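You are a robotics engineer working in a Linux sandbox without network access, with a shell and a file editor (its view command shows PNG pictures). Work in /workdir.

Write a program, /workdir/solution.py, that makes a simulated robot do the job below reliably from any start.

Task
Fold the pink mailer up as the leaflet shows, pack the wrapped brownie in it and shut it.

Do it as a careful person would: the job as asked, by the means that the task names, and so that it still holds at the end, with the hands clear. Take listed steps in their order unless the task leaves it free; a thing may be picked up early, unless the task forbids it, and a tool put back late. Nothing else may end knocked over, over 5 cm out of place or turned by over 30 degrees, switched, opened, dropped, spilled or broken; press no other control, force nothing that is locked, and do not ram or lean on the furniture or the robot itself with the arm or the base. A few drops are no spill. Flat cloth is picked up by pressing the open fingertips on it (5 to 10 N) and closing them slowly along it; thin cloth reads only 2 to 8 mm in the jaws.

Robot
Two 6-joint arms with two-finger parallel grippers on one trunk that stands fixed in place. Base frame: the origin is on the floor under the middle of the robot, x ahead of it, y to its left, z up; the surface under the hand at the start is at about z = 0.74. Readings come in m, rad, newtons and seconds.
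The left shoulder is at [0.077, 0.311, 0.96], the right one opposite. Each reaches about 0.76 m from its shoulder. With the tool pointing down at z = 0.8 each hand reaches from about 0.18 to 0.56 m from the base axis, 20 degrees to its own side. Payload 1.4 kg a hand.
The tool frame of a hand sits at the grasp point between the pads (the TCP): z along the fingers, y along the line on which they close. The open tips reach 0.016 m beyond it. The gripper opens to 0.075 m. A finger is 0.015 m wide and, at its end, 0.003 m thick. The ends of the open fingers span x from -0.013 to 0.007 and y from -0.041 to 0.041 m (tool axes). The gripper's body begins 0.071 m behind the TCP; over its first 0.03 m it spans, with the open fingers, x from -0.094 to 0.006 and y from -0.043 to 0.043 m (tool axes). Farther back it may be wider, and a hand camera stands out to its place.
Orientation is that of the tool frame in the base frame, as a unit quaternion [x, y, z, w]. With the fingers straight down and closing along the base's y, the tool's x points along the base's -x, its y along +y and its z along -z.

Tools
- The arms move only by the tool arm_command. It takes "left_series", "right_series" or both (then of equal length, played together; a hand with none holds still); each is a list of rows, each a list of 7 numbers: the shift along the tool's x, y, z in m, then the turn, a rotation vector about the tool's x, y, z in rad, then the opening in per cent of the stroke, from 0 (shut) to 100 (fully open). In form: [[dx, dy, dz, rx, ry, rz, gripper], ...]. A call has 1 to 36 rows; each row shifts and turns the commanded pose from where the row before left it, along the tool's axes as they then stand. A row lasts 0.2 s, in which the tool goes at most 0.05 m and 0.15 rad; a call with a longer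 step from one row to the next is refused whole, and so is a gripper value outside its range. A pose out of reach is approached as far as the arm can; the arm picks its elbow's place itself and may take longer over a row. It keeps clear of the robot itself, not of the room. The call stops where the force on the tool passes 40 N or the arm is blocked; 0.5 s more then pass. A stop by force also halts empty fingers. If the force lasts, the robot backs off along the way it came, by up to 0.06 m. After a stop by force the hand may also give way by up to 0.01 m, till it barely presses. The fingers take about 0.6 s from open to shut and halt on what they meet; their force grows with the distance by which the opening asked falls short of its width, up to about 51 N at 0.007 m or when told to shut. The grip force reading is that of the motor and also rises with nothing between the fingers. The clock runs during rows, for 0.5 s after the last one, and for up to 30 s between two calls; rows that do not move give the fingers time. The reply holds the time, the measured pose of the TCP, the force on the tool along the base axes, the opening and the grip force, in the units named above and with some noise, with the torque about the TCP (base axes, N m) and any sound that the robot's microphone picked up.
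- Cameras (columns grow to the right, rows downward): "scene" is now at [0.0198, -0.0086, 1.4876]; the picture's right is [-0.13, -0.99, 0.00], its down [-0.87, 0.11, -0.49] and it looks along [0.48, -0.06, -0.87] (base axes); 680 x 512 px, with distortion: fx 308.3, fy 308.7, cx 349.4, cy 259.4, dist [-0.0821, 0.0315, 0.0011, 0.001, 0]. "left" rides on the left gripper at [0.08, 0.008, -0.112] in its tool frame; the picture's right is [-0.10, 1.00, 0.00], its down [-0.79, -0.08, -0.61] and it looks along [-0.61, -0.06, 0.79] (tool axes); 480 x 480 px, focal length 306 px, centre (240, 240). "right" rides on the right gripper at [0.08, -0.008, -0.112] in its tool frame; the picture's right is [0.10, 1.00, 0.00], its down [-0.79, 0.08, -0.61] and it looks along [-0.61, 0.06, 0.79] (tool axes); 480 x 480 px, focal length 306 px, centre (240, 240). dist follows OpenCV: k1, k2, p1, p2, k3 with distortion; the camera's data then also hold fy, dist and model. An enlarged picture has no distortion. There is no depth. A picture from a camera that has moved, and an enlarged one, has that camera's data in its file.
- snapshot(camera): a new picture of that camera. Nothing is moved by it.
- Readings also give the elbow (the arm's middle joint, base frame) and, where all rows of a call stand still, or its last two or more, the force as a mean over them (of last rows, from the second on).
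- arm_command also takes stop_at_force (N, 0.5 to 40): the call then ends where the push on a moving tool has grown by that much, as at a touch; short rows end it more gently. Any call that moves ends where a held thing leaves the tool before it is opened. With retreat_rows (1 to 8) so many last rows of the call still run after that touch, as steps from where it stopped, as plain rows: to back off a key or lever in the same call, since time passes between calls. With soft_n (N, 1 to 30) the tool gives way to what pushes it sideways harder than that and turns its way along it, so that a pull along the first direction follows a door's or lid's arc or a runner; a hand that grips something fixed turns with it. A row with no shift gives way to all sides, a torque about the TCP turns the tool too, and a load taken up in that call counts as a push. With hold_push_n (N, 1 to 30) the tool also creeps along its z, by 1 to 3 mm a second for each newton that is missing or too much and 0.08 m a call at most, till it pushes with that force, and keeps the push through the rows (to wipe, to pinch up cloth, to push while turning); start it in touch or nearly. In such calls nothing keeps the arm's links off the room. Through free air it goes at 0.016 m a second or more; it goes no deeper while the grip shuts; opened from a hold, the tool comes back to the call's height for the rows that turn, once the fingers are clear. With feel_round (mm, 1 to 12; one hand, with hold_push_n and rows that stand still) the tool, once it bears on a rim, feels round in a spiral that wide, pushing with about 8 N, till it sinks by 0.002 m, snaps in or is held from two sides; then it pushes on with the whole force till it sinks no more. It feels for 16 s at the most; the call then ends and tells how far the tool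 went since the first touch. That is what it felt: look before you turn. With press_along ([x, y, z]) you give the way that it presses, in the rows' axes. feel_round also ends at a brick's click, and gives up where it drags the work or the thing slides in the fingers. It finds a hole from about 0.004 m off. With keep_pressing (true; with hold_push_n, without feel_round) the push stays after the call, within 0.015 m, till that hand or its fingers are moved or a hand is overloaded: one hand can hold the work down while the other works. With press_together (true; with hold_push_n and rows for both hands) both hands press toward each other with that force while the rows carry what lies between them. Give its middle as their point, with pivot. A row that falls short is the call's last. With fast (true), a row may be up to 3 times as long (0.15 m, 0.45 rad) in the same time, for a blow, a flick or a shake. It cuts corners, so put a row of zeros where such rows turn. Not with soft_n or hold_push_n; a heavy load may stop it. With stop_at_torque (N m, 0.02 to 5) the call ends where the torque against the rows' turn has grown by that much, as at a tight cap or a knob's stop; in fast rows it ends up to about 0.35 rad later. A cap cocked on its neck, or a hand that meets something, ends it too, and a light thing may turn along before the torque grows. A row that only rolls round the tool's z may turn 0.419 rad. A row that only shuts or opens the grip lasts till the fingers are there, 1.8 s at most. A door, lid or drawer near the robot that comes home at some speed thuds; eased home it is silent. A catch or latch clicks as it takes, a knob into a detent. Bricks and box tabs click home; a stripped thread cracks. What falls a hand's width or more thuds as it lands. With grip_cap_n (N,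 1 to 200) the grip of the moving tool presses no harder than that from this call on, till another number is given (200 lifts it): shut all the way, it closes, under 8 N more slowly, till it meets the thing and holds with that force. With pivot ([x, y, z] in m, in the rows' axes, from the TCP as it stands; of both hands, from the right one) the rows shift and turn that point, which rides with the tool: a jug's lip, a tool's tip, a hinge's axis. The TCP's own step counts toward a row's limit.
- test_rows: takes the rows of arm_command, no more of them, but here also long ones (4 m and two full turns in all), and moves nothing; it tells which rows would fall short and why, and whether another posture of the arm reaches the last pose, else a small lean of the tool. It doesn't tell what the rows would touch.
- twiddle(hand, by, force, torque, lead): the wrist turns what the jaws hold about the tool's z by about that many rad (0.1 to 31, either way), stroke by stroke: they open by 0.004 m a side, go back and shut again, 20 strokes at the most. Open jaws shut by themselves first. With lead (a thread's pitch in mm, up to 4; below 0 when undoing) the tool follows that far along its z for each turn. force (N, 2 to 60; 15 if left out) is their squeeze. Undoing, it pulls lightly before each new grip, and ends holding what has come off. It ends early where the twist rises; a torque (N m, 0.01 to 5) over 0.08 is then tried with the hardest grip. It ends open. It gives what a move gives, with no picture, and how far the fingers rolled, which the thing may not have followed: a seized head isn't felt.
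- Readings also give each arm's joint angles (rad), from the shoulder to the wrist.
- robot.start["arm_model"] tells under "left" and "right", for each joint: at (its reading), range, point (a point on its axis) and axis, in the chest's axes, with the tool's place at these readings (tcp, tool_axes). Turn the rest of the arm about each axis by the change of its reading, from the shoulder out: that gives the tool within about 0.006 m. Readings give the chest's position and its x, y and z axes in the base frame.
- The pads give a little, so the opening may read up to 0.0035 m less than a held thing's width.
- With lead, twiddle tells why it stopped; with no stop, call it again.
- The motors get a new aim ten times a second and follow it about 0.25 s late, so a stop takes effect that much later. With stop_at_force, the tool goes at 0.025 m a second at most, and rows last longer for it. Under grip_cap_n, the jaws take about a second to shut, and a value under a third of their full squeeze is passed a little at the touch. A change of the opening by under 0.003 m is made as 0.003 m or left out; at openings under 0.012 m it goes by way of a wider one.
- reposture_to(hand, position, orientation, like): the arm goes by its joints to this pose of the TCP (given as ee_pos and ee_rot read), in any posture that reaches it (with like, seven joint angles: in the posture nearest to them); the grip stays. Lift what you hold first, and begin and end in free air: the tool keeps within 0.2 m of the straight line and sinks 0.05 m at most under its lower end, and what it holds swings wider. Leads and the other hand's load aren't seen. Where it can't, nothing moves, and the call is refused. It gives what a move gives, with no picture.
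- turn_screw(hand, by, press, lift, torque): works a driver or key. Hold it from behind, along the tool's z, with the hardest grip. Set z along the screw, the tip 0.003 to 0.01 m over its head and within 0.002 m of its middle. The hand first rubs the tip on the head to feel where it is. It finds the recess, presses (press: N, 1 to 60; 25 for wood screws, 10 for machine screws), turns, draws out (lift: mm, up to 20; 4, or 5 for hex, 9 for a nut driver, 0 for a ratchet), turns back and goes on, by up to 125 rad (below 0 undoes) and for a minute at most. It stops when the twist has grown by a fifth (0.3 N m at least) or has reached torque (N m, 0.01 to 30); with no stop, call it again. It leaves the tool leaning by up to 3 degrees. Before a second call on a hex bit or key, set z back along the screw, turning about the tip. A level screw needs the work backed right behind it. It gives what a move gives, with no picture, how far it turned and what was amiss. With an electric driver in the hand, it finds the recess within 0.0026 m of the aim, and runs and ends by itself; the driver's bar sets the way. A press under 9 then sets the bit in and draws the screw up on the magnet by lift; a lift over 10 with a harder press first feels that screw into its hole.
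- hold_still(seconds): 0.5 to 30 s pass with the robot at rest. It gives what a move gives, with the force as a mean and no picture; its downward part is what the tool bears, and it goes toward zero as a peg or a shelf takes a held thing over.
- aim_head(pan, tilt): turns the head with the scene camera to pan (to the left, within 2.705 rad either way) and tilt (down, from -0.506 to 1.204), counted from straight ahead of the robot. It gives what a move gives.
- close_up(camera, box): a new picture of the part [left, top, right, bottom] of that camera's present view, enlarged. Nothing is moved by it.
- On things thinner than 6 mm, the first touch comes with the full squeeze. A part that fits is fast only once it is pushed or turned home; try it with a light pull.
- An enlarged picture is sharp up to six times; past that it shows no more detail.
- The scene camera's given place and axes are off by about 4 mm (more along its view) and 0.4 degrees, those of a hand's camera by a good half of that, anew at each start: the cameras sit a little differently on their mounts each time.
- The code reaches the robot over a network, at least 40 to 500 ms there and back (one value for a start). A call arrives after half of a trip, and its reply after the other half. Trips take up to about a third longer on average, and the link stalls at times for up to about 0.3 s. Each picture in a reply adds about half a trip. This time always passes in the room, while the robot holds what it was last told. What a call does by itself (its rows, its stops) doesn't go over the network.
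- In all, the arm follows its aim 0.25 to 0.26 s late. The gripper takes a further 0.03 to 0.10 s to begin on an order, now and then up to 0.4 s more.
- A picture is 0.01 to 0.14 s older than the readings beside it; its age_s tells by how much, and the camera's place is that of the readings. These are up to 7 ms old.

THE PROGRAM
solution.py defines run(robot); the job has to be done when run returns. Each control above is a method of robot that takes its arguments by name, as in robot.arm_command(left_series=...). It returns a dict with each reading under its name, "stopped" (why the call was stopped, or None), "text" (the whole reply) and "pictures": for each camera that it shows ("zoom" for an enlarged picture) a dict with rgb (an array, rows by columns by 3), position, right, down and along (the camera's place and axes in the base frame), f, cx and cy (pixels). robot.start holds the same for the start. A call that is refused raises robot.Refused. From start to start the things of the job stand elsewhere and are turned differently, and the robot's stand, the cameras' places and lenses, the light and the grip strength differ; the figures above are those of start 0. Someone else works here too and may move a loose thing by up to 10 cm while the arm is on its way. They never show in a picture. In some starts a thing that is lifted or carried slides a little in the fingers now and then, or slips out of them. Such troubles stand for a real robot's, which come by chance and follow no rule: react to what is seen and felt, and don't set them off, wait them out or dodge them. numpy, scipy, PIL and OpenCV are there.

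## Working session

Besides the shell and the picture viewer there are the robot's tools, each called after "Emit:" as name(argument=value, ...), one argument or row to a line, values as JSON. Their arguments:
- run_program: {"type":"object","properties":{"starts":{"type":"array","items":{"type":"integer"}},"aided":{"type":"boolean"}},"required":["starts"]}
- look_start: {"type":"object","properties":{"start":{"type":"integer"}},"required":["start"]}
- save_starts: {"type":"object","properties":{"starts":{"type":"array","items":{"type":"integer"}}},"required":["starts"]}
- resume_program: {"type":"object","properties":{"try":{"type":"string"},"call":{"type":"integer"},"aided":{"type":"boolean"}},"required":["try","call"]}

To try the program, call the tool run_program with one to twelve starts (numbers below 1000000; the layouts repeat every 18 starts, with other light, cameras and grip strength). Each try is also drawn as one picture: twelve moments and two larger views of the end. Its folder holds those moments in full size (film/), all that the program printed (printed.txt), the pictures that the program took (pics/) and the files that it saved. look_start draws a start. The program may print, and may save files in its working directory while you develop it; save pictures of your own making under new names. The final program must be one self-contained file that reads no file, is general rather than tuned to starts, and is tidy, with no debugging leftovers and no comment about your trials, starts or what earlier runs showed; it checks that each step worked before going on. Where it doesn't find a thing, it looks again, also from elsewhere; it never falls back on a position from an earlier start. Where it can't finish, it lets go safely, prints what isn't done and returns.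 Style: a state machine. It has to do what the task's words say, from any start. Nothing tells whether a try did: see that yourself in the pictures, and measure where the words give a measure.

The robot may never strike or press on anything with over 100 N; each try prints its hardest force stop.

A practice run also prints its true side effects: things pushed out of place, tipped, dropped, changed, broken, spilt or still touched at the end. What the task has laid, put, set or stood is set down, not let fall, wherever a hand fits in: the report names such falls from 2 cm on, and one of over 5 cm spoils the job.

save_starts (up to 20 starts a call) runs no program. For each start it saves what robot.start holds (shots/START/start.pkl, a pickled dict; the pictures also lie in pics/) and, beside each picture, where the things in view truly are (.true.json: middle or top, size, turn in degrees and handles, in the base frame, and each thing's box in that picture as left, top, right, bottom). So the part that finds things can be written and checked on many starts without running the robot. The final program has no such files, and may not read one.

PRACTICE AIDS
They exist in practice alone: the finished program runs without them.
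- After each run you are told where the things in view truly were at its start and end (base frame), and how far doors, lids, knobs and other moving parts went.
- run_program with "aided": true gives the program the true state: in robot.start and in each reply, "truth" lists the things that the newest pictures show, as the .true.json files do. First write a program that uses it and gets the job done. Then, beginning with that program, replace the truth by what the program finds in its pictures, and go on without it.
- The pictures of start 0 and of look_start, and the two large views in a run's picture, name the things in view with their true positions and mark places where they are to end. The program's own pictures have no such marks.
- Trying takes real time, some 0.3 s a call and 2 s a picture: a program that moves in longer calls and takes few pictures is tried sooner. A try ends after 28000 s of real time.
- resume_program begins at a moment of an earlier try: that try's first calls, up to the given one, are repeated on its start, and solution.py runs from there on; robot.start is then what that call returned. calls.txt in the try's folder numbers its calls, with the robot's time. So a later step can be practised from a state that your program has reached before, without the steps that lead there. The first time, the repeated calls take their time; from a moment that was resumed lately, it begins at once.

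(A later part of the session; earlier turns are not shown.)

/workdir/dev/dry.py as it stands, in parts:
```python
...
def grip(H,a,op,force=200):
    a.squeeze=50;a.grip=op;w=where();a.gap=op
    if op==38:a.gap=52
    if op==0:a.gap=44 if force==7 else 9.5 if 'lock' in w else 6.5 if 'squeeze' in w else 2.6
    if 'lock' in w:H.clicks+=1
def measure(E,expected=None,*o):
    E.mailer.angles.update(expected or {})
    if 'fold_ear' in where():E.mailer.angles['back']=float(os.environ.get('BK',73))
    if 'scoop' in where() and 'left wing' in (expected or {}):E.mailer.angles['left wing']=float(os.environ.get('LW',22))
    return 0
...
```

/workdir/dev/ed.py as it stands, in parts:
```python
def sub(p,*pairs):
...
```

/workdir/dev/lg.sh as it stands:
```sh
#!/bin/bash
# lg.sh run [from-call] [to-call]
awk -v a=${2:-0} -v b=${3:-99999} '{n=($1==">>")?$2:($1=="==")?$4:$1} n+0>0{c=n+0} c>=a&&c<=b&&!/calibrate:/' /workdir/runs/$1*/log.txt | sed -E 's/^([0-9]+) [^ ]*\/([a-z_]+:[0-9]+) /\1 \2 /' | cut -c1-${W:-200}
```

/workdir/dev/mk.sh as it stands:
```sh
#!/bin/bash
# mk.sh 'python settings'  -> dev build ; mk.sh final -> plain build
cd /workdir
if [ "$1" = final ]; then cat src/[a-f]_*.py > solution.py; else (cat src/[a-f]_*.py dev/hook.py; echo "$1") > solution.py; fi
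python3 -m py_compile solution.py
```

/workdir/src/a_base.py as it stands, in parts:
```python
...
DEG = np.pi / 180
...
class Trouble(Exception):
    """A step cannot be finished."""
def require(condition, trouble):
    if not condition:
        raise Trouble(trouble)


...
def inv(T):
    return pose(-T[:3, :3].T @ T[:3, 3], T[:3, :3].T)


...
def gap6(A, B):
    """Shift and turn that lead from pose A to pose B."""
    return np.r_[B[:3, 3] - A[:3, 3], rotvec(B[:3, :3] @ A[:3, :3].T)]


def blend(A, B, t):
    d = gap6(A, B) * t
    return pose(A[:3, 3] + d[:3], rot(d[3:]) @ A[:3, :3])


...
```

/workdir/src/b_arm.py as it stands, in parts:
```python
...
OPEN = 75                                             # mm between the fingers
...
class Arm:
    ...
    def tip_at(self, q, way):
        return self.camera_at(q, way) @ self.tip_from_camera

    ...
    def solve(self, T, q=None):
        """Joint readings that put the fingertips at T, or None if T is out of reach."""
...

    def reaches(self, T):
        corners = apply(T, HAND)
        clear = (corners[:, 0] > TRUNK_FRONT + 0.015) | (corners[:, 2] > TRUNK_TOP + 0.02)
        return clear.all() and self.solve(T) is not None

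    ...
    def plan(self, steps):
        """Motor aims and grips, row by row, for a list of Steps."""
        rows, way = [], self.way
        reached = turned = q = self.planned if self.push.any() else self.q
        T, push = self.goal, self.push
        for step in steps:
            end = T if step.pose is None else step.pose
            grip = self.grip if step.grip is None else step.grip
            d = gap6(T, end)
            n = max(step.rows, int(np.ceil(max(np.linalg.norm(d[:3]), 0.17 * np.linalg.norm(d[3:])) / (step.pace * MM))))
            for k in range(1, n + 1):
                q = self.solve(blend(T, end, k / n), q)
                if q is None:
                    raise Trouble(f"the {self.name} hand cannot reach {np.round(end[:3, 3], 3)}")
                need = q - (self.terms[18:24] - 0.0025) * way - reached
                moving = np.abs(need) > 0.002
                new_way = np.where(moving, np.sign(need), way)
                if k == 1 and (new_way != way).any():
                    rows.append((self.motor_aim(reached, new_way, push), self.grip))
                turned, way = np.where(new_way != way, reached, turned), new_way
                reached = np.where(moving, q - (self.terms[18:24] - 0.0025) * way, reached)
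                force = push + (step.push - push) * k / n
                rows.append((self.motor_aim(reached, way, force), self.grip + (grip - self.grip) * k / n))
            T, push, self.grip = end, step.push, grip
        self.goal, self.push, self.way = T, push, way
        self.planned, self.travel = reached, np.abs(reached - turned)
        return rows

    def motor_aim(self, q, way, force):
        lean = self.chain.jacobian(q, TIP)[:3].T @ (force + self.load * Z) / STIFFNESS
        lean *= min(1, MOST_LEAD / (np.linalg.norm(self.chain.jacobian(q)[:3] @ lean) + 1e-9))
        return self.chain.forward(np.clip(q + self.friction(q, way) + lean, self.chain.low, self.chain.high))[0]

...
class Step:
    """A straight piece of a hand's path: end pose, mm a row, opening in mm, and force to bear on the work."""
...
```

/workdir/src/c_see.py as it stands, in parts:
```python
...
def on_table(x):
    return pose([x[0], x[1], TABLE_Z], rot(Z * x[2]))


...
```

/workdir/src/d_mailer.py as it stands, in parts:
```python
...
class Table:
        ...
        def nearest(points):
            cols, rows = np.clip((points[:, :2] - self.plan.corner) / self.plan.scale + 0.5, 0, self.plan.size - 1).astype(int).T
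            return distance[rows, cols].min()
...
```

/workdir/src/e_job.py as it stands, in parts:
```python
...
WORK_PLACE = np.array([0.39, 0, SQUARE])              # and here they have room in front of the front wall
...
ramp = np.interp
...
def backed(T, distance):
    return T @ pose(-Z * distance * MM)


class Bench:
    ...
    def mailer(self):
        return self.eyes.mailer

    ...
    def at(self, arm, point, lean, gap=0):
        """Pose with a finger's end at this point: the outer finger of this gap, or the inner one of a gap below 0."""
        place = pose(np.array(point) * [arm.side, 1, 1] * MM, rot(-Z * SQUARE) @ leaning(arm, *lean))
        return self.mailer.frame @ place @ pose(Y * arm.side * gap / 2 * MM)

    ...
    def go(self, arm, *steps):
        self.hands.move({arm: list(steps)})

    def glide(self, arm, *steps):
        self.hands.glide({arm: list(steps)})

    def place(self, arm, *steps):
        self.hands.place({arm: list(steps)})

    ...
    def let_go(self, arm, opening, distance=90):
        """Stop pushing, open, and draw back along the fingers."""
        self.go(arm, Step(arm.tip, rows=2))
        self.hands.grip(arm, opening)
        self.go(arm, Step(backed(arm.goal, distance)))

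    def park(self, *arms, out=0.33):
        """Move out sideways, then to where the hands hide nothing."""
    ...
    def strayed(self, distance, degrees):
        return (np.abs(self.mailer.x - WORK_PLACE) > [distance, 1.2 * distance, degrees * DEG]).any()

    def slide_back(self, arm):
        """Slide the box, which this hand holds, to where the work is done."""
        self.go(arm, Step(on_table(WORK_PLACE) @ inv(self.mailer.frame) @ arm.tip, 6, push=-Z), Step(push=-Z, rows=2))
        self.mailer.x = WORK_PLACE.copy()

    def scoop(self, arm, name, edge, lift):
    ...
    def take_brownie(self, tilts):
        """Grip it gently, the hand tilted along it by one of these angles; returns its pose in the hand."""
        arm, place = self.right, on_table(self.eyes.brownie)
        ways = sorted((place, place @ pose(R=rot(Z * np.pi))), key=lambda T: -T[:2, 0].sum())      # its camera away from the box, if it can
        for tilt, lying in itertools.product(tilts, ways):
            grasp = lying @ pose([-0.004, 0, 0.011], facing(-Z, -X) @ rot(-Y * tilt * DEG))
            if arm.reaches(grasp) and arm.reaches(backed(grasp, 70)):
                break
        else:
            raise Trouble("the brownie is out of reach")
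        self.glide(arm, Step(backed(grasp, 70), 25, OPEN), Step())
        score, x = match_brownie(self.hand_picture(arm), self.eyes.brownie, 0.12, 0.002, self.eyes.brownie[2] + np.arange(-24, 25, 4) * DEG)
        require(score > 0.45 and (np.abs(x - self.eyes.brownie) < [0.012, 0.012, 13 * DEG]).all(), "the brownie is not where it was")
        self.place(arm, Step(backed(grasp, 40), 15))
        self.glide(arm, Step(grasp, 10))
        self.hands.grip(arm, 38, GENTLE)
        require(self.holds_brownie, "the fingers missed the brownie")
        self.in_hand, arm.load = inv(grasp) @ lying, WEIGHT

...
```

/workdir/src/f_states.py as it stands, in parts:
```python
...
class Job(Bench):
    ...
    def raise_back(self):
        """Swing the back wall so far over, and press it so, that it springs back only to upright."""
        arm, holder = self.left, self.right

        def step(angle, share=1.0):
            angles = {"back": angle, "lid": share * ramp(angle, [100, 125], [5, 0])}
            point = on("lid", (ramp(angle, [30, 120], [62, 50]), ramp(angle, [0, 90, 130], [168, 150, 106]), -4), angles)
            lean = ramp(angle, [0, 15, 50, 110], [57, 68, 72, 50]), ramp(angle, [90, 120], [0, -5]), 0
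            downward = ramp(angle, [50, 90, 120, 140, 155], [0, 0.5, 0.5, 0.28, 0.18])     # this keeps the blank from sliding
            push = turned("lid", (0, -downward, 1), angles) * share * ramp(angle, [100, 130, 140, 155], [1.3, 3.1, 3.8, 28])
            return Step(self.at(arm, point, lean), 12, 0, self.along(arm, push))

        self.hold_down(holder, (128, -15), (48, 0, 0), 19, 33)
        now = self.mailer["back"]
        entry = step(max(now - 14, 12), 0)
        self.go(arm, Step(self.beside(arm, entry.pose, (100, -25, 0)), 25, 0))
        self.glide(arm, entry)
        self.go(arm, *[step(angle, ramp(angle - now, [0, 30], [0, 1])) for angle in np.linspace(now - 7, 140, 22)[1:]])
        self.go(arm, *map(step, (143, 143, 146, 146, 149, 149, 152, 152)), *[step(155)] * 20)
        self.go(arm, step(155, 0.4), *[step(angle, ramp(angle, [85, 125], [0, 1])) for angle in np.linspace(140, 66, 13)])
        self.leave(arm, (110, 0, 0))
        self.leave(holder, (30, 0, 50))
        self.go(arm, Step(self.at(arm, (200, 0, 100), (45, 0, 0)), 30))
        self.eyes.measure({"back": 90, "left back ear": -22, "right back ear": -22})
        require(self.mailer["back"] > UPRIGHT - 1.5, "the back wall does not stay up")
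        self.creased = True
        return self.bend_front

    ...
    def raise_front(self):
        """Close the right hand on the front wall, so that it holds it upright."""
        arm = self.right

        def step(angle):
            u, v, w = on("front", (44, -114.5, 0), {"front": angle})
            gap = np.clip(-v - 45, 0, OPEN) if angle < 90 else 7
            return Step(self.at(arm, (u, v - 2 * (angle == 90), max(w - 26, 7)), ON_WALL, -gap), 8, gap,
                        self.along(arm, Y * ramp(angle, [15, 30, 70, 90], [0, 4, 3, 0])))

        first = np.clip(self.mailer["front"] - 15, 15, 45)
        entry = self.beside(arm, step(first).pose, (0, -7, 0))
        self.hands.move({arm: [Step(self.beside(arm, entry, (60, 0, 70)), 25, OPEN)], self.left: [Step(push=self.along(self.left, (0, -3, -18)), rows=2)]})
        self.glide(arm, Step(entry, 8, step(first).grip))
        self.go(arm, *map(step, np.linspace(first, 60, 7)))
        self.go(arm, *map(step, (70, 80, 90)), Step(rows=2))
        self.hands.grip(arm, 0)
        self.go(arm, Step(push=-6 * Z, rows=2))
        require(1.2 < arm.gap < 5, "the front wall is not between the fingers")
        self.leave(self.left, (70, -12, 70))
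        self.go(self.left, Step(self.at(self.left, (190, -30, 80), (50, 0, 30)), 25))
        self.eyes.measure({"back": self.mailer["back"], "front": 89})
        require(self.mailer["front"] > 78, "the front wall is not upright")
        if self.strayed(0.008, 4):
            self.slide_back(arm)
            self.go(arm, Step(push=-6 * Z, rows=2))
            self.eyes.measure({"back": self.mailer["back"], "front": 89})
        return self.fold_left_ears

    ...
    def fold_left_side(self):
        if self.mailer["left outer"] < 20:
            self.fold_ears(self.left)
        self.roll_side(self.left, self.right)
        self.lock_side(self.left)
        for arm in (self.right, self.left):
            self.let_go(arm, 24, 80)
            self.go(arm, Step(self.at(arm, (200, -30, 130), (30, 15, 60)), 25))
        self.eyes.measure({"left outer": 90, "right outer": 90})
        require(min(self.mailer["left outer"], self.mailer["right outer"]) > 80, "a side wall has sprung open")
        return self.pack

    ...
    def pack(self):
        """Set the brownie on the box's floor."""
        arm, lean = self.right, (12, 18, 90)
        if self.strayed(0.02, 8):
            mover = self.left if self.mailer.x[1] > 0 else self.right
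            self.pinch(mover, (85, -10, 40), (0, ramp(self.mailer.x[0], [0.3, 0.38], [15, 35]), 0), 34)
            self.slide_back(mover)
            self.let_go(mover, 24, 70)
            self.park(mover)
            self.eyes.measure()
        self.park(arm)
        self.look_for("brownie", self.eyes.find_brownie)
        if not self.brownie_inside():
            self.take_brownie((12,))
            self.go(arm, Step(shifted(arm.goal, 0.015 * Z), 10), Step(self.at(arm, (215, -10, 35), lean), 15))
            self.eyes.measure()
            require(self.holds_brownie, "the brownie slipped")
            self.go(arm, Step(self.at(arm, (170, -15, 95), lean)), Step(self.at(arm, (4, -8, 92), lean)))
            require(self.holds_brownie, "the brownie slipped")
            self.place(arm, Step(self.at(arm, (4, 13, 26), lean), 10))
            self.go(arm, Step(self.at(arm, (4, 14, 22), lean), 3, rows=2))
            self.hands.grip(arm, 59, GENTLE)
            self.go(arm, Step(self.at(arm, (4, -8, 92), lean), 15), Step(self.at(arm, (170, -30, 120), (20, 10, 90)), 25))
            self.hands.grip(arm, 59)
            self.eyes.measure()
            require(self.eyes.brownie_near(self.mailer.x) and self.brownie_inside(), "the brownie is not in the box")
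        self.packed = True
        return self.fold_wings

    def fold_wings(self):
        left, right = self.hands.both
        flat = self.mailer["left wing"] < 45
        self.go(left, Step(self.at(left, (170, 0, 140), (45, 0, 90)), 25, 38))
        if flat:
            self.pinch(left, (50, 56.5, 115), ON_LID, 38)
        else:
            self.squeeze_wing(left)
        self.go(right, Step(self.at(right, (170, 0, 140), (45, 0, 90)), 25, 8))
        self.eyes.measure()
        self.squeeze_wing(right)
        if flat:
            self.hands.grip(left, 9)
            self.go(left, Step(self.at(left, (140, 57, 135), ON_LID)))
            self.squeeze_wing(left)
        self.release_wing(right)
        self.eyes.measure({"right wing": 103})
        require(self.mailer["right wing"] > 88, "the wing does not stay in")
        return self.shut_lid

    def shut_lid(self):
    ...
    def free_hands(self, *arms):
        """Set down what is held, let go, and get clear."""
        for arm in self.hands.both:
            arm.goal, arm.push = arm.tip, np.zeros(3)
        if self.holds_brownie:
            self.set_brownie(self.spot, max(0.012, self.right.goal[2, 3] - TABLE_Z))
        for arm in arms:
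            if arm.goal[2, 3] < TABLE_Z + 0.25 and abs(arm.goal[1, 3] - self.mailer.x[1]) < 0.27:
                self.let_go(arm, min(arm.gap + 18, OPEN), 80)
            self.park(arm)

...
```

```bash
cd /workdir && W=190 dev/lg.sh 090_start6 318 340; echo; W=190 dev/lg.sh 090_start13 20 42;  W=190 dev/lg.sh 090_start13 115 145
```

```text
318 squeeze_wing:1288 R(51,53,113) m(5,0,-2) g6:27 F0.0/10 RW=172
319 fold_wings:1621 L(-49,57,117) m(1,1,2) g8 box(402,3,742,-89,0) brownie(415,5,757,88,0) 
320 fold_wings:1622 L(-141,61,134) m(-1,4,-1) g8 box(404,5,742,-89,1) brownie(417,7,758,88,1) 
321 squeeze_wing:1284 L(-145,77,133) m(0,5,3) g8 
322 squeeze_wing:1285 L(-116,74,116) m(-1,2,1) g4 LW=5
323 squeeze_wing:1286 L(-76,43,118) m(3,-1,3) g51 F2.1/6 box(402,7,742,-88,1) brownie(415,10,758,88,1) LW=106
324 squeeze_wing:1287 L(-49,56,114) m(-3,3,-1) g12 F0.0/11 box(404,7,742,-89,0) brownie(418,9,758,87,0) LW=167
325 squeeze_wing:1288 L(-48,56,115) m(-3,4,-0) g8:33 F0.0/10 LW=172
326 release_wing:1293 R(43,56,115) m(-2,4,-0) g11 F0.0/5 box(406,2,742,-85,0) brownie(419,6,758,90,0) RW=166
327 release_wing:1294 R(148,27,130) m(-2,2,-0) g66 box(406,0,742,-84,0) brownie(419,4,757,92,0) RW=104
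328 SEE fold_wings:1625/measure:809 [412.4   3.2 -83.5] err[6.4 3.2 0.5] met0.60 wr0.08 RW107/104
== shut_lid call 328 t 849.0
329 shut_lid:1633 R(101,92,202) m(-4,1,3) g30 
329 shut_lid:1634 R(101,92,202) m(-4,1,3) g30 
!! SETBACK 329
== recover call 329 t 853.8
330 let_go:950 L(-41,53,114) m(0,0,-0) g6:27 
331 let_go:951 L(-41,53,114) m(1,0,0) g25 box(413,-4,741,-86,0) brownie(426,0,757,89,0) LW=144
332 let_go:952 L(-119,63,134) m(0,8,1) g24 LW=103
333 park:962 L(-339,-101,191) m(2,3,1) g24 
334 let_go:950 R(102,91,201) m(0,-1,-0) g30 
335 let_go:951 R(102,90,201) m(-0,-1,-0) g48 
335 let_go:952 R(102,90,201) m(-0,-1,-0) g48 
!! SETBACK 335
== recover call 335 t 866.8
336 park:962 L(-341,-104,191) m(0,1,1) g24 
337 let_go:950 R(102,90,201) m(-0,0,-0) g48 
338 let_go:951 R(102,90,201) m(-0,0,-0) g66 
338 let_go:952 R(102,90,201) m(-0,0,-0) g66 
!! SETBACK 338

CAL True [(5, array([0.9, 0.9, 1. ]), array([5.3, 8.2, 3.4]), array([ -4.2,  18.9,   7.9,   2.1,  25.2, -49.1]))]
== clear_brownie call 22 t 49.6
24 BROWNIE True [ 401.  -171.   127.5] ([0.398, -0.175, 0.754], 126.0, 0)
25 take_brownie:1215 R(318,46,82) m(-0,-0,1) g75 
HOVER 0.7578667998313904 [ 0. -2.  0.]
27 take_brownie:1218 R(319,45,51) m(1,-1,0) g75 brownie(473,-194,754,129,0) 
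28 take_brownie:1218 R(319,46,51) m(1,-0,0) g75 
29 take_brownie:1218 R(318,45,51) m(-0,-1,-0) g75 
30 take_brownie:1219 R(318,45,11) m(0,-0,0) g75 
31 take_brownie:1220 R(319,45,10) m(1,-1,-1) g39 
!! SETBACK 31
== recover call 31 t 68.0
32 let_go:950 L(-200,-15,186) m(0,0,-2) g75 
33 let_go:951 L(-200,-15,186) m(0,0,-2) g75 
33 let_go:952 L(-200,-15,186) m(0,0,-2) g75 
!! SETBACK 33
== recover call 33 t 70.4
34 let_go:950 L(-200,-16,185) m(0,-1,-1) g75 
35 let_go:951 L(-199,-16,185) m(0,-1,-1) g75 
36 let_go:952 L(-201,-14,266) m(-1,2,-0) g75 
37 park:962 L(-202,-19,189) m(-1,-5,-1) g75 
38 park:962 R(450,-103,188) m(-3,6,-2) g39 brownie(477,-202,754,134,0) 
39 SEE recover:1710/measure:809 [312.2 133.8 -81.7] err[5.2 3.8 0.3] met0.99 wr0.04 front-0/0 back1/-0 LW1/0
40 SEE recover:1710/measure:809 [312.1 133.8 -81.7] err[5.1 3.8 0.3] met0.99 wr0.02 front-0/0 back1/-0 LW0/0
41 SEE recover:1713/measure:809 [312.2 133.8 -81.7] err[5.2 3.8 0.3] met0.99 wr0.04 RFE-1/-0 RBE0/0 LFE1/-0 LBE1/0
== clear_brownie call 41 t 82.5
115 scoop:1104 L(-183,137,92) m(-2,-3,-0) g75 LW=19
116 SEE ng:1377/scoop:1106/measure:809 [276.3   3.9 -86.8] err[5.3 3.9 0.2] met0.91 wr0.03 LW19/19
117 leave:946 R(68,156,44) m(-2,4,1) g0 
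== lift_lid call 117 t 314.3
118 hold_down:984 R(46,-20,43) m(1,0,-2) g0 
119 hold_down:985 R(45,-20,10) m(0,-0,-1) g0 
   >> 120 ["right hand out of reach, approached as far as the arm can: row 6 (row 6: the arm would meet the robot's body; short by 0.006 m and 0.017 rad)"]
120 hold_down:986 R(48,-22,1) m(3,-2,-2) g0 F22.0/20 
121 SEE 1391/hold_down:987/measure:809 [276.8   5.2 -86.9] err[5.8 4.2 0.1] met0.97 wr0.02 back0/-0
122 lift_lid:1392 L(-137,176,60) m(-0,1,-5) g75 
123 lift_lid:1393 L(-125,173,39) m(-2,-2,0) g75 
124 lift_lid:1393 L(-125,174,39) m(-1,-1,1) g75 
125 lift_lid:1393 L(-124,174,39) m(-1,-1,1) g75 
126 lift_lid:1393 L(-124,174,39) m(-1,-1,1) g75 
127 lift_lid:1394 L(-46,175,39) m(1,0,0) g75 F2.5/5 back=4
129 lift_lid:1396 L(-45,164,69) m(2,-1,1) g75 back=25
130 leave:946 L(-146,147,72) m(1,3,-1) g75 
131 leave:946 R(37,-12,40) m(-10,8,7) g0 box(271,2,742,-86,0) 
132 SEE lift_lid:1400/measure:809 [277.    6.2 -86.4] err[ 6.   4.2 -0.4] met0.89 wr0.07 back27/25
== raise_back call 132 t 352.6
133 hold_down:984 R(124,-9,34) m(-4,6,1) g0 
135 hold_down:985 R(128,-17,11) m(0,-2,-0) g0 
136 hold_down:986 R(132,-13,-2) m(4,2,-5) g0 F19.0/21 
137 SEE 1416/hold_down:987/measure:809 [277.    6.1 -86.5] err[ 6.   4.1 -0.5] met0.92 wr0.05 back28/25
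138 raise_back:1419 L(-162,138,21) m(0,-0,-0) g0 
139 raise_back:1420 L(-63,165,21) m(-1,1,-1) g0 LW=22
140 raise_back:1421 L(-51,18,40) m(-1,-4,3) g0 F3.9/11 back=137 RBE=-3
   >> 141 ["left hand out of reach, approached as far as the arm can: row 1 (row 1: the arm would meet the robot's body; short by 0.004 m and 0.017 rad)"]
   >> 142 ["left hand out of reach, approached as far as the arm can: row 2 (row 2: the arm would meet the robot's body; short by 0.025 m and 0.087 rad)"]
142 raise_back:1422 L(-51,15,36) m(-1,1,8) g0 F28.4/12 back=142 RBE=-10 LBE=-10
!! SETBACK 142
```

View /workdir/runs/090_start13/film.png

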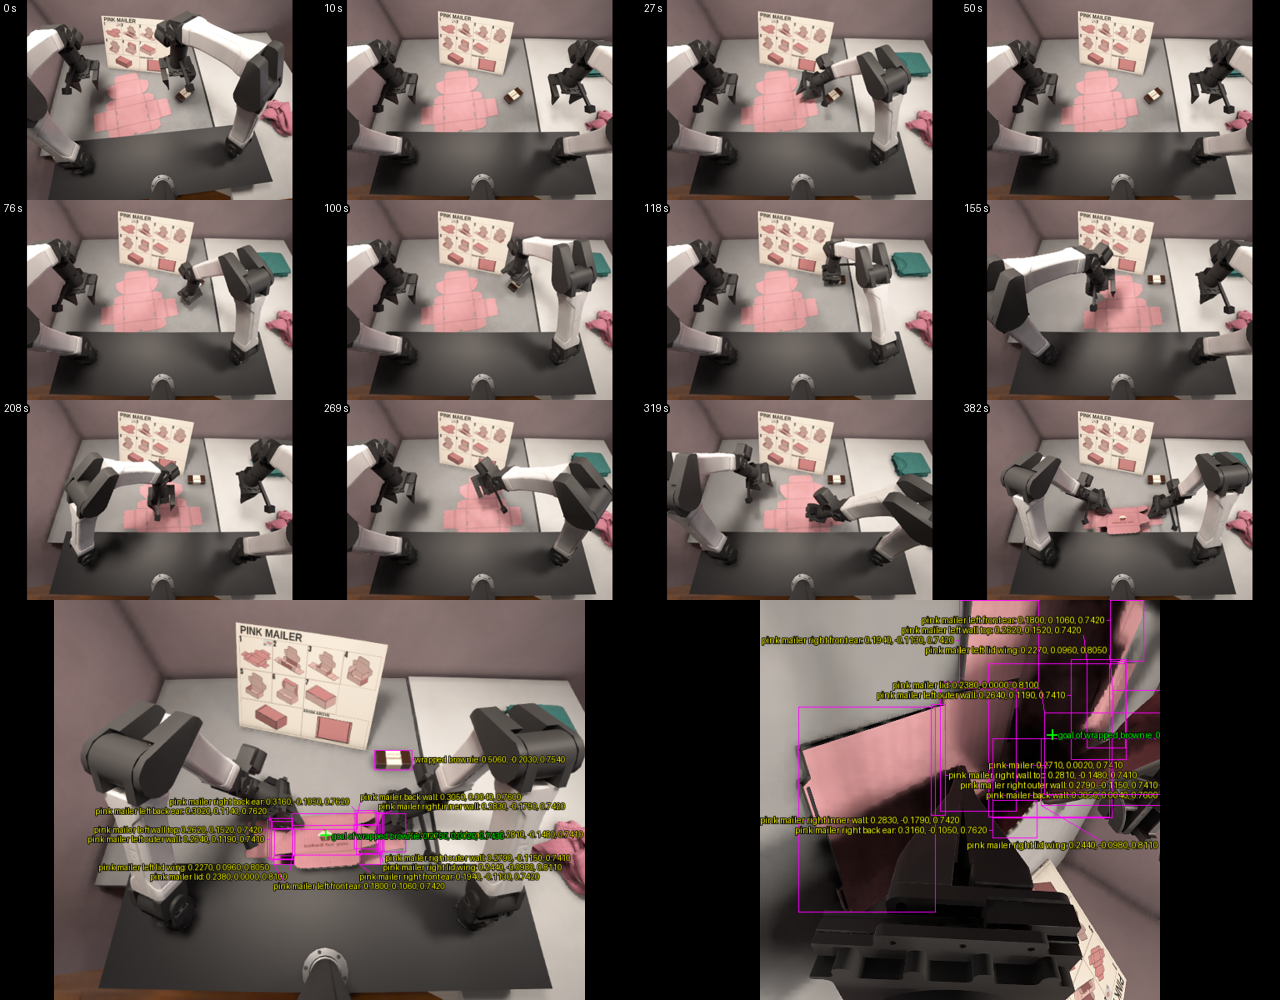

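```bash
cd /workdir && cat dev/dry.py && cat dev/lg.sh dev/ed.py dev/sm.py
```

```text
"""offline dry run of src on saved starts: IK, joint margins, plate, hand-hand clearance.  dry.py start... [-v] [-f]"""
import sys,glob,pickle,os,traceback
exec(open('/workdir/dev/chk.py').read().split("if __name__")[0].replace('def on(','def on_(').replace('def lean(','def lean_(').replace('*lean(','*lean_('))
G={'__name__':'sol'};exec(compile(''.join(open(f).read() for f in sorted(glob.glob('/workdir/src/[a-f]_*.py'))),'solution.py','exec'),G)
FAST='-f' in sys.argv;VERB='-v' in sys.argv;CARD_=12 if '-c' in sys.argv else 0
def body(a,q,g):
    P=apply(a.tip_at(q,0),cloud(g)[::3]*MM)*1000;_,ax,pt=a.chain.forward(q);pt=pt*1000;c=[]
    for t in np.linspace(0,1,8):c.append([*(pt[2]+(pt[3]-pt[2])*t),35])
    for t in(0,18,34):c.append([*(pt[4]-a.side*ax[4]*t),33])
    c.append([*((pt[3]+pt[4])/2),35]);return np.r_[np.c_[P,np.zeros(len(P))],c]
def where():return '/'.join('%s:%d'%(f.name,f.lineno) for f in traceback.extract_stack()[:-2] if f.name not in('run','advance','go','glide','place','move','<module>') and 'solution' in f.filename)[-50:]
N=[0,0];J=[None]
def move(H,paths):
    N[0]+=1;tr={}
    for a,steps in paths.items():
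        ma=a.motor_aim;L=[];a.motor_aim=lambda q,w,f:(L.append(q),ma(q,w,f))[1]
        try:rows=a.plan(steps)
        finally:del a.motor_aim
        tr[a]=[(q,g) for q,(_,g) in zip(L,rows)];a.q=a.planned;a.gap=a.grip if a.grip>3 and a.grip!=38 else a.gap
    n=max(map(len,tr.values()));N[1]+=n;hh=pl=tb=999;jm=(9,0);cc={}
    if FAST:return
    for k in list(range(0,n,2))+[n-1]:
        S=[tr[a][min(k,len(tr[a])-1)] if a in tr else (a.q,a.grip) for a in H.both];A,B=[body(a,*x) for a,x in zip(H.both,S)]
        hh=min(hh,cKDTree(A[:-12,:3]).query(B[:-12,:3],distance_upper_bound=40)[0].min(),*[(np.linalg.norm(P[-12:,None,:3]-Q[None,:,:3],axis=2)-P[-12:,None,3]-Q[None,:,3]).min() for P,Q in((A,B),(B,A))])
        for W in(A,B):pl=min(pl,np.hypot(np.maximum(W[:,0]-150,0),np.maximum(np.maximum(W[:,2]-900,800-W[:,2]),0))[W[:,3]==0].min());tb=min(tb,(W[:,2]-W[:,3]).min()-740)
        if CARD_:
            m=J[0].mailer
            for a,(q,g) in zip(H.both,S):
                if a not in tr:continue
                c=cloud(g);c=c[c[:,2]<-28][::2];P=apply(inv(m.frame)@a.tip_at(q,0),c*MM)*1000
                for nm,d in dist(P,m.angles,[x for x in NAMES if x!='floor']).items():
                    i=d.argmin();key=a.name[0].upper()+':'+nm
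                    if d[i]<cc.get(key,(CARD_,))[0]:cc[key]=(d[i],'%d/%d'%(k,n),c[i].round().astype(int).tolist())
        for a,(q,g) in zip(H.both,S):
            m=np.minimum(q-a.chain.low,a.chain.high-q);jm=min(jm,(m.min(),a.name[0]+str(m.argmin()+1)))
    w=('hand%.0f '%hh if hh<25 else '')+('plate%.0f '%pl if pl<15 else '')+('table%.0f '%tb if tb<-6 else '')+('J%s:%.2f'%jm[::-1] if jm[0]<.08 else '')
    w+=' '.join('%s %.0f@%s%s'%(k,*v) for k,v in cc.items())
    if w:print('  ',where(),w)
def grip(H,a,op,force=200):
    a.squeeze=50;a.grip=op;w=where();a.gap=op
    if op==38:a.gap=52
    if op==0:a.gap=44 if force==7 else 9.5 if 'lock' in w else 6.5 if 'squeeze' in w else 2.6
    if 'lock' in w:H.clicks+=1
def measure(E,expected=None,*o):
    E.mailer.angles.update(expected or {})
    if 'fold_ear' in where():E.mailer.angles['back']=float(os.environ.get('BK',73))
    if 'scoop' in where() and 'left wing' in (expected or {}):E.mailer.angles['left wing']=float(os.environ.get('LW',22))
    return 0
class R:
    Refused=KeyError
def near(E,x,half=0):E.brownie=np.array(x);return True
G['Hands'].move=move;G['Hands'].grip=grip;G['Hands'].place=G['Hands'].glide;G['Hands'].anchor=lambda *a:None;G['Arm'].learn=lambda s:None
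E=G['Eyes'];E.fit_mailer=lambda E,g,u:setattr(g,'met',-1) or g;E.measure=measure;E.find_brownie=lambda E:True;E.brownie_near=near;E.face=lambda E,p=0:None;G['log']=lambda *a:None;G['Bench'].hand_picture=lambda *a:None;G['match_brownie']=lambda p,x,*a:(1,x)
def cal(J,arms,views):
    for a in arms:a.known=len(views)
    return True
G['Bench'].calibrate=cal
for s in [int(a) for a in sys.argv[1:] if a[0]!='-']:
    r=R();r.start=pickle.load(open('/workdir/shots/%d/start.pkl'%s,'rb'));N[:]=0,0
    T=json.load(open('/workdir/shots/%d/pics/000_scene.true.json'%s));T={t['name']:t for t in (T if isinstance(T,list) else T['things'])}
    j=J[0]=G['Job'](r);j.park(*j.hands.both);e=j.eyes;e.view=G['Picture'](r.start['pictures']['scene']);m,b=T['pink mailer'],T['wrapped brownie']
    e.mailer.x=np.r_[m['centre'][:2],m['yaw']*DEG];e.brownie=np.r_[b['centre'][:2],b['yaw']*DEG];e.map_table()
    if not FAST or True:e.table.clear|=cv2.dilate(e.table.plan.show(1-e.view.free),np.ones((15,15)))>0
    print('start',s,m['centre'],m['yaw'],b['centre'],b['yaw']);j.state=j.clear_brownie
    try:
        while j.state:
            if j.state.__name__==os.environ.get('AT'):e.mailer.x=e.mailer.x+np.array(eval(os.environ['OFF']))*[MM,MM,DEG]
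            n=j.state.__name__;j.state=j.state()
            if VERB or n in('clear_brownie','square_up'):print('  ',n,N,e.mailer.x*[1e3,1e3,1/DEG],e.brownie*[1e3,1e3,1/DEG])
    except G['Trouble'] as t:print('  TROUBLE',t,[(f.name,f.lineno) for f in traceback.extract_tb(sys.exc_info()[2]) if 'solution' in f.filename])
#!/bin/bash
# lg.sh run [from-call] [to-call]
awk -v a=${2:-0} -v b=${3:-99999} '{n=($1==">>")?$2:($1=="==")?$4:$1} n+0>0{c=n+0} c>=a&&c<=b&&!/calibrate:/' /workdir/runs/$1*/log.txt | sed -E 's/^([0-9]+) [^ ]*\/([a-z_]+:[0-9]+) /\1 \2 /' | cut -c1-${W:-200}
def sub(p,*pairs):
    import glob
    p=glob.glob('/workdir/src/%s_*.py'%p)[0] if len(p)==1 else p
    s=open(p).read()
    for a,b in zip(pairs[::2],pairs[1::2]):
        assert s.count(a)==1,(a,s.count(a))
        s=s.replace(a,b)
    open(p,'w').write(s)
import sys,glob;sys.path.insert(0,'/workdir/dev')
from mont import *
d=glob.glob('/workdir/runs/%s*'%sys.argv[1])[0];f=sorted(glob.glob(d+'/s*.jpg'))
f=[x for x in f if int(x[-8:-4])>=int(sys.argv[2])][:int(sys.argv[3]) if len(sys.argv)>3 else 6]
ims=[cv2.resize(cv2.imread(x),(520,392)) for x in f]
if len(sys.argv)>4:ims.append(cv2.resize(cv2.imread(sorted(glob.glob(d+'/film/*'))[-1])[60:290,160:465],(520,392),interpolation=cv2.INTER_CUBIC))
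cv2.imwrite('/workdir/view/a.png',mont(ims,3 if len(ims)>4 else 2))
```

```bash
cd /workdir && W=150 dev/lg.sh 090_start6 215 320 | grep -E "box\(|SEE|==|>>" | cut -c1-170 | tail -50
```

```text
215 SEE set_back:1519/measure:809 [397.8  -3.2 -87.1] err[ 4.8  2.8 -0.1] met0.92 wr0.05 back88/88
218 SEE set_back:1525/measure:809 [398.1  -3.4 -87. ] err[ 5.1  2.6 -0. ] met0.93 wr0.05 front90/90 back88/88 RW2/2
== fold_right_side call 218 t 593.8
221 get_under_side:1145 L(-47,-57,40) m(-0,1,-1) g2:60 box(393,-5,753,-88,6) LO=6
223 get_under_side:1147 L(-43,-56,32) m(0,3,-0) g2:60 F5.0/8 box(396,-5,741,-87,0) RO=8 RT=5 RI=4 LO=1
224 SEE et_under_side:1148/measure:809 [400.6  -2.1 -86.7] err[4.6 2.9 0.3] met0.90 wr0.05 front89/89 back86/88 RO12/8
   >> 228 ['stopped in row 4 (right hand): the held thing left the tool; the commanded pose is now the measured one']
   >> 229 ['stopped in row 3 (right hand): the held thing left the tool; the commanded pose is now the measured one']
230 roll_side:1187 R(84,-2,17) m(-2,3,1) g16 box(398,-3,741,-86,0) RT=70 RI=104
232 lock_side:1194 R(86,1,20) m(1,-1,-0) g9:60 box(400,-5,743,-87,1) RI=110
233 lock_side:1197 R(91,1,19) m(5,-0,-1) g10:60 F11.4/17 box(400,-6,741,-86,0) RT=77 RI=103
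   >> 237 ['heard: click, click']
237 lock_side:1194 R(90,-0,18) m(5,-2,-2) g10:60 box(401,-9,744,-87,1) RT=81 RI=99
238 lock_side:1197 R(94,-0,17) m(4,-0,-1) g10:60 F11.4/19 box(400,-9,742,-86,0) RT=87 RI=94
== flatten_wing call 246 t 664.7
248 SEE flatten_wing:1554/measure:809 [404.4  -4.7 -86.5] err[5.4 3.3 0.5] met0.92 wr0.02 back87/88 LFE91/90 LBE88/87 LW23/21
250 flatten_wing:1561 L(-109,71,123) m(4,0,3) g0 F1.6/10 box(400,-7,742,-88,0) lid=-6 LW=-11
253 SEE flatten_wing:1554/measure:809 [404.6  -3.4 -87.6] err[4.6 3.6 0.4] met0.94 wr0.03 back87/88 LFE91/90 LBE88/87 LW1/-1
== fold_left_side call 253 t 681.1
257 get_under_side:1145 R(86,-1,21) m(0,-4,-4) g9:60 box(397,-5,752,-87,7) 
259 get_under_side:1147 R(85,3,20) m(2,0,-2) g9:59 F5.0/8 box(402,-5,743,-87,1) LO=9 LT=5 LI=4
260 SEE et_under_side:1148/measure:809 [406.1  -2.4 -87.1] err[ 4.1  2.6 -0.1] met0.84 wr0.03 front91/89 back86/88 LO14/9
262 roll_side:1184 L(-66,-5,49) m(-3,-0,-1) g61 F2.2/8 box(402,-5,741,-87,0) LBE=90 LO=90 LT=80 LI=10
   >> 264 ['stopped in row 7 (left hand): the held thing left the tool; the commanded pose is now the measured one']
265 roll_side:1187 L(-82,-6,19) m(4,-1,3) g13:7 box(403,-7,742,-88,0) LT=69 LI=106
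   >> 272 ['heard: click, click']
272 lock_side:1194 L(-88,2,21) m(-3,0,1) g10:60 box(404,-2,743,-87,1) LT=81 LI=99
277 let_go:951 R(82,2,20) m(-0,0,0) g24 box(403,-1,741,-87,0) RT=85
284 SEE old_left_side:1573/measure:809 [406.9   1.5 -86.2] err[4.9 3.5 0.8] met0.75 wr0.04 RO90/90 LO90/90
== pack call 284 t 753.6
295 SEE pack:1595/measure:809 [407.    1.3 -86.2] err[5.  3.3 0.8] met0.79 wr0.03 
305 SEE pack:1604/measure:809 [407.    1.4 -86.3] err[5.  3.4 0.7] met0.80 wr0.07 
== fold_wings call 306 t 797.3
313 SEE fold_wings:1618/measure:809 [408.    1.1 -85.9] err[5.  3.1 0.1] met0.74 wr0.08 
316 squeeze_wing:1286 R(81,43,113) m(2,-2,-2) g51 F2.1/13 box(401,-4,742,-87,0) brownie(414,-1,757,89,0) RW=92
319 fold_wings:1621 L(-49,57,117) m(1,1,2) g8 box(402,3,742,-89,0) brownie(415,5,757,88,0) 
320 fold_wings:1622 L(-141,61,134) m(-1,4,-1) g8 box(404,5,742,-89,1) brownie(417,7,758,88,1) 
```

```bash
cd /workdir && export OMP_NUM_THREADS=1; for off in "(10,0,0)" "(15,0,4)" "(20,0,0)" "(20,0,-6)" "(-15,0,0)" "(-25,0,5)" "(10,20,0)" "(10,-20,0)"; do echo "$off: $(AT=fold_wings OFF="$off" python3 dev/dry.py 6 -f | grep -E 'TROUBLE|shut' | cut -c1-200)"; done
```

```text
(10,0,0): The brownie is packed and the mailer is shut.
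(15,0,4): The brownie is packed and the mailer is shut.
(20,0,0): The brownie is packed and the mailer is shut.
(20,0,-6): The brownie is packed and the mailer is shut.
(-15,0,0): The brownie is packed and the mailer is shut.
(-25,0,5): The brownie is packed and the mailer is shut.
(10,20,0): The brownie is packed and the mailer is shut.
(10,-20,0): The brownie is packed and the mailer is shut.
```

```bash
cd /workdir && for f in runs/0[789]*/log.txt; do awk -v f=$f '/^== raise_back/{on=1} /^== bend_front/{on=0} on&&/SEE/&&!s{print f,$4,$5,$6,$7; s=1} on&&/>>/{print "    " substr($0,1,170)}' $f; done; export OMP_NUM_THREADS=1; python3 dev/dry.py 0 1 2 3 4 5 6 7 8 9 10 11 12 13 14 15 16 17 -f | grep -E "^start|square_up|TROUBLE" | paste - - | cut -c1-170
```

```text
runs/070_start2/log.txt [338.7 2.4 -85.1] err[-2.3
runs/070_start3/log.txt [293.9 0.2 -86.7] err[
runs/075_start1/log.txt [336.9 -1.7 -92.3] err[
runs/075_start2/log.txt [335.4 0.7 -86.1] err[-2.6
runs/075_start4/log.txt [327.7 0. -90.2] err[-0.3
runs/075_start6/log.txt [344.7 -2.1 -87.9] err[5.7
runs/077_start1/log.txt [336.9 -1.7 -92.3] err[
runs/079_start1/log.txt [337. -1.7 -92.3] err[
runs/082_start2/log.txt [337.4 1.9 -86.9] err[-2.6
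runs/082_start6/log.txt [336.8 1.9 -87.9] err[4.8
runs/082_start7/log.txt [327.9 1.9 -91.6] err[
runs/090_start13/log.txt [277. 6.1 -86.5] err[
       >> 141 ["left hand out of reach, approached as far as the arm can: row 1 (row 1: the arm would meet the robot's body; short by 0.004 m and 0.017 rad)"]
       >> 142 ["left hand out of reach, approached as far as the arm can: row 2 (row 2: the arm would meet the robot's body; short by 0.025 m and 0.087 rad)"]
runs/090_start6/log.txt [338.7 1.8 -86.3] err[5.7
runs/090_start8/log.txt [335.3 -0.3 -90.1] err[
start 0 [0.442, 0.072, 0.741] -61.0 [0.462, -0.224, 0.754] -48.0	   square_up [14, 152] [333.9   2.5 -89. ] [ 500. -260.  -90.]
start 1 [0.492, 0.169, 0.741] -133.0 [0.389, -0.106, 0.754] 154.0	   square_up [18, 209] [330.   0. -90.] [ 520. -230.  -90.]
start 2 [0.346, -0.044, 0.741] -30.0 [0.451, -0.24, 0.754] 140.0	   square_up [18, 177] [331.1  -2.9 -86. ] [ 550. -270.  -90.]
start 3 [0.302, 0.141, 0.741] -56.0 [0.418, -0.154, 0.754] -139.0	   square_up [18, 182] [291.   0. -90.] [ 500. -210.  -90.]
start 4 [0.286, 0.053, 0.741] -108.0 [0.37, -0.178, 0.754] 26.0	   square_up [14, 144] [330.   0. -90.] [ 550. -210.  -90.]
start 5 [0.341, 0.004, 0.741] -85.0 [0.446, -0.252, 0.754] -179.0	   square_up [14, 140] [330.   0. -90.] [ 520. -230.  -90.]
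start 6 [0.421, 0.089, 0.741] -58.0 [0.394, -0.152, 0.754] 127.0	   square_up [18, 192] [330.   0. -90.] [ 530. -220.  -90.]
start 7 [0.411, 0.009, 0.741] -97.0 [0.539, -0.218, 0.754] -10.0	   square_up [6, 66] [330.   0. -90.] [ 539. -218.  -10.]
start 8 [0.346, 0.251, 0.741] -116.0 [0.334, -0.067, 0.754] 96.0	   square_up [18, 210] [330.   0. -90.] [ 540. -250.  -90.]
start 9 [0.4, 0.116, 0.741] -62.0 [0.362, -0.11, 0.754] -123.0	   square_up [14, 160] [330.   0. -90.] [ 520. -200.  -90.]
start 10 [0.364, 0.242, 0.741] -61.0 [0.493, -0.058, 0.754] 177.0	   square_up [18, 206] [330.   0. -90.] [ 520. -230.  -90.]
start 11 [0.365, 0.229, 0.741] -114.0 [0.378, -0.164, 0.754] 58.0	   square_up [18, 197] [330.   0. -90.] [ 520. -230.  -90.]
start 12 [0.334, 0.189, 0.741] -89.0 [0.285, -0.19, 0.754] 100.0	   square_up [18, 196] [315.   0. -90.] [ 520. -230.  -90.]
start 13 [0.307, 0.13, 0.741] -82.0 [0.398, -0.175, 0.754] 126.0	   square_up [14, 155] [288.   0. -90.] [ 540. -210.  -90.]
start 14 [0.389, 0.278, 0.741] -121.0 [0.266, -0.038, 0.754] 8.0	   square_up [18, 223] [330.   0. -90.] [ 520. -230.  -90.]
start 15 [0.415, 0.213, 0.741] -74.0 [0.461, -0.103, 0.754] -77.0	   square_up [18, 193] [330.   0. -90.] [ 520. -210.  -90.]
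start 16 [0.38, 0.103, 0.741] -54.0 [0.266, -0.247, 0.754] -98.0	   square_up [18, 192] [330.   0. -90.] [ 520. -230.  -90.]
start 17 [0.375, 0.113, 0.741] -86.0 [0.528, -0.116, 0.754] 172.0	   square_up [14, 155] [330.   0. -90.] [ 520. -230.  -90.]
```

```bash
cd /workdir && cat > /tmp/e.py <<'EOF'
exec(open('dev/ed.py').read())
sub('b','''    def reaches(self, T):
''','''    def nearest(self, T, q):
        """Joint readings that put the fingertips at T's place with the hand turned a little off, or None."""
        low, high = self.chain.low + 0.06, self.chain.high - 0.06
        fit = least_squares(lambda x: gap6(self.tip_at(x, 0), T) * [1, 1, 1, 0.02, 0.02, 0.02], np.clip(q, low, high), bounds=(low, high))
        return fit.x if np.linalg.norm(fit.fun[:3]) < 0.003 and np.linalg.norm(fit.fun[3:]) < 0.02 * 25 * DEG else None

    def reaches(self, T):
''','''                q = self.solve(blend(T, end, k / n), q)
                if q is None:
                    raise Trouble(f"the {self.name} hand cannot reach {np.round(end[:3, 3], 3)}")
''','''                exact = self.solve(blend(T, end, k / n), q)
                q = self.nearest(blend(T, end, k / n), q) if exact is None else exact
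                require(q is not None, f"the {self.name} hand cannot reach {np.round(end[:3, 3], 3)}")
''','''        rows, way = [], self.way
''','''        rows, way, opening = [], self.way, self.grip
''','''grip = self.grip if step.grip is None else step.grip
''','''grip = opening if step.grip is None else step.grip
''','''rows.append((self.motor_aim(reached, new_way, push), self.grip))''','''rows.append((self.motor_aim(reached, new_way, push), opening))''',
'''self.grip + (grip - self.grip) * k / n))
            T, push, self.grip = end, step.push, grip
        self.goal, self.push, self.way = T, push, way
''','''opening + (grip - opening) * k / n))
            T, push, opening = end, step.push, grip
        self.goal, self.push, self.way, self.grip = T, push, way, opening
''')
sub('e','''        """Stop pushing, open, and draw back along the fingers."""
        self.go(arm, Step(arm.tip, rows=2))
        self.hands.grip(arm, opening)
        self.go(arm, Step(backed(arm.goal, distance)))
''','''        """Stop pushing, open, and draw back along the fingers, as far as the arm can."""
        self.go(arm, Step(arm.tip, rows=2))
        self.hands.grip(arm, opening)
        ends = (backed(arm.goal, back) for back in range(distance, 0, -15))
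        self.go(arm, Step(next((T for T in ends if arm.nearest(T, arm.q) is not None), None)))
''','''        """Slide the box, which this hand holds, to where the work is done."""
        self.go(arm, Step(on_table(WORK_PLACE) @ inv(self.mailer.frame) @ arm.tip, 6, push=-Z), Step(push=-Z, rows=2))
        self.mailer.x = WORK_PLACE.copy()
''','''        """Slide the box, which this hand holds, back to where the work is done, if it has strayed."""
        if self.strayed(0.009, 4):
            push, moved = arm.push, on_table(WORK_PLACE) @ inv(self.mailer.frame) @ arm.tip
            self.go(arm, Step(moved, 6, push=-Z), Step(push=-Z, rows=2), Step(push=push, rows=2))
            self.mailer.x = WORK_PLACE.copy()
            self.eyes.measure({name: self.mailer[name] for name in ("back", "front")})
''','''        self.glide(arm, Step(backed(grasp, 70), 25, OPEN), Step())
        score''','''        self.place(arm, Step(backed(grasp, 75), 25, OPEN), Step(backed(grasp, 42), 15))
        score''','''        self.place(arm, Step(backed(grasp, 40), 15))
        self.glide(arm, Step(grasp, 10))''','''        self.glide(arm, Step(grasp, 10))''')
sub('f','''        if self.strayed(0.008, 4):
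            self.slide_back(arm)
            self.go(arm, Step(push=-6 * Z, rows=2))
            self.eyes.measure({"back": self.mailer["back"], "front": 89})
''','''        self.slide_back(arm)
''','''            lean = ramp(angle, [0, 15, 50, 110], [57, 68, 72, 50]), ramp(angle, [90, 120], [0, -5]), 0
''','''            lean = ramp(angle, [0, 15, 50, 110], [57, 68, 72, 50]), *ramp(angle, [90, 130], [0, 1]) * off_trunk
''','''        arm, holder = self.left, self.right

        def step(angle, share=1.0):
            angles = {"back": angle, "lid"''','''        arm, holder = self.left, self.right
        off_trunk = np.array([ramp(self.mailer.x[0], [0.275, 0.32], marks) for marks in ((-22, -5), (14, 0))])

        def step(angle, share=1.0):
            angles = {"back": angle, "lid"''','''        for arm in (self.right, self.left):
            self.let_go(arm, 24, 80)
            self.go(arm, Step(self.at(arm, (200, -30, 130), (30, 15, 60)), 25))
        self.eyes.measure({"left outer": 90, "right outer": 90})
        require(min(self.mailer["left outer"], self.mailer["right outer"]) > 80, "a side wall has sprung open")
''','''        for arm in self.hands.both:
            self.let_go(arm, 24, 80)
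            self.go(arm, Step(self.at(arm, (200, -30, 130), (30, 15, 60)), 25))
            self.eyes.measure({arm.name + " outer": 90})
            require(self.mailer[arm.name + " outer"] > 80, "a side wall has sprung open")
            if arm is self.left:
                self.slide_back(self.right)
''','''            self.park(mover)
            self.eyes.measure()
''','''            self.park(mover)
''','''        require(self.mailer["right wing"] > 88, "the wing does not stay in")
''','''        require(self.mailer["right wing"] > 88, "the wing does not stay in")
        self.slide_back(left)
''')
EOF
python3 /tmp/e.py; export OMP_NUM_THREADS=1; AT=lift_wing OFF="(-12,5,4)" python3 dev/dry.py 13 | cut -c1-200
```

```text
start 13 [0.307, 0.13, 0.741] -82.0 [0.398, -0.175, 0.754] 126.0
   clear_brownie [1, 8] [307. 130. -82.] [ 398. -175.  126.]
   clear_brownie [8, 87] [307. 130. -82.] [ 540. -210.  -90.]
   square_up [13, 153] [288.   0. -90.] [ 540. -210.  -90.]
   raise_back:1436 plate13 
   bend_front:1445/drag_to:1045/drag:1066 plate13 
   raise_front:1483 hand24 
   raise_front:1484 hand24 
   fold_left_ears:1499/pinch:1000 hand20 
   fold_left_ears:1500 hand15 
   fold_left_ears:1501/let_go:956 hand15 
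   fold_left_ears:1501/let_go:959 hand19 
   fold_right_side:1539/roll_side:1195 hand23 
   fold_left_side:1575/roll_side:1195 hand-10 
   fold_left_side:1575/roll_side:1197 hand1 
   fold_left_side:1576/lock_side:1203 hand18 
   fold_left_side:1576/lock_side:1207 hand1 
   fold_left_side:1576/lock_side:1208 hand1 
   fold_left_side:1578/let_go:956 hand1 
   fold_left_side:1578/let_go:959 hand-1 
   fold_left_side:1579 hand19 
The brownie is packed and the mailer is shut.
```

```bash
cd /workdir && python3 - <<'EOF'
exec(open('dev/ed.py').read())
sub('e','''            self.eyes.measure({name: self.mailer[name] for name in ("back", "front")})
''','''            self.eyes.measure()
''')
EOF
dev/mk.sh 'MAXSET=1;STOP="fold_left_ears"'
```

```text
(no output)
```

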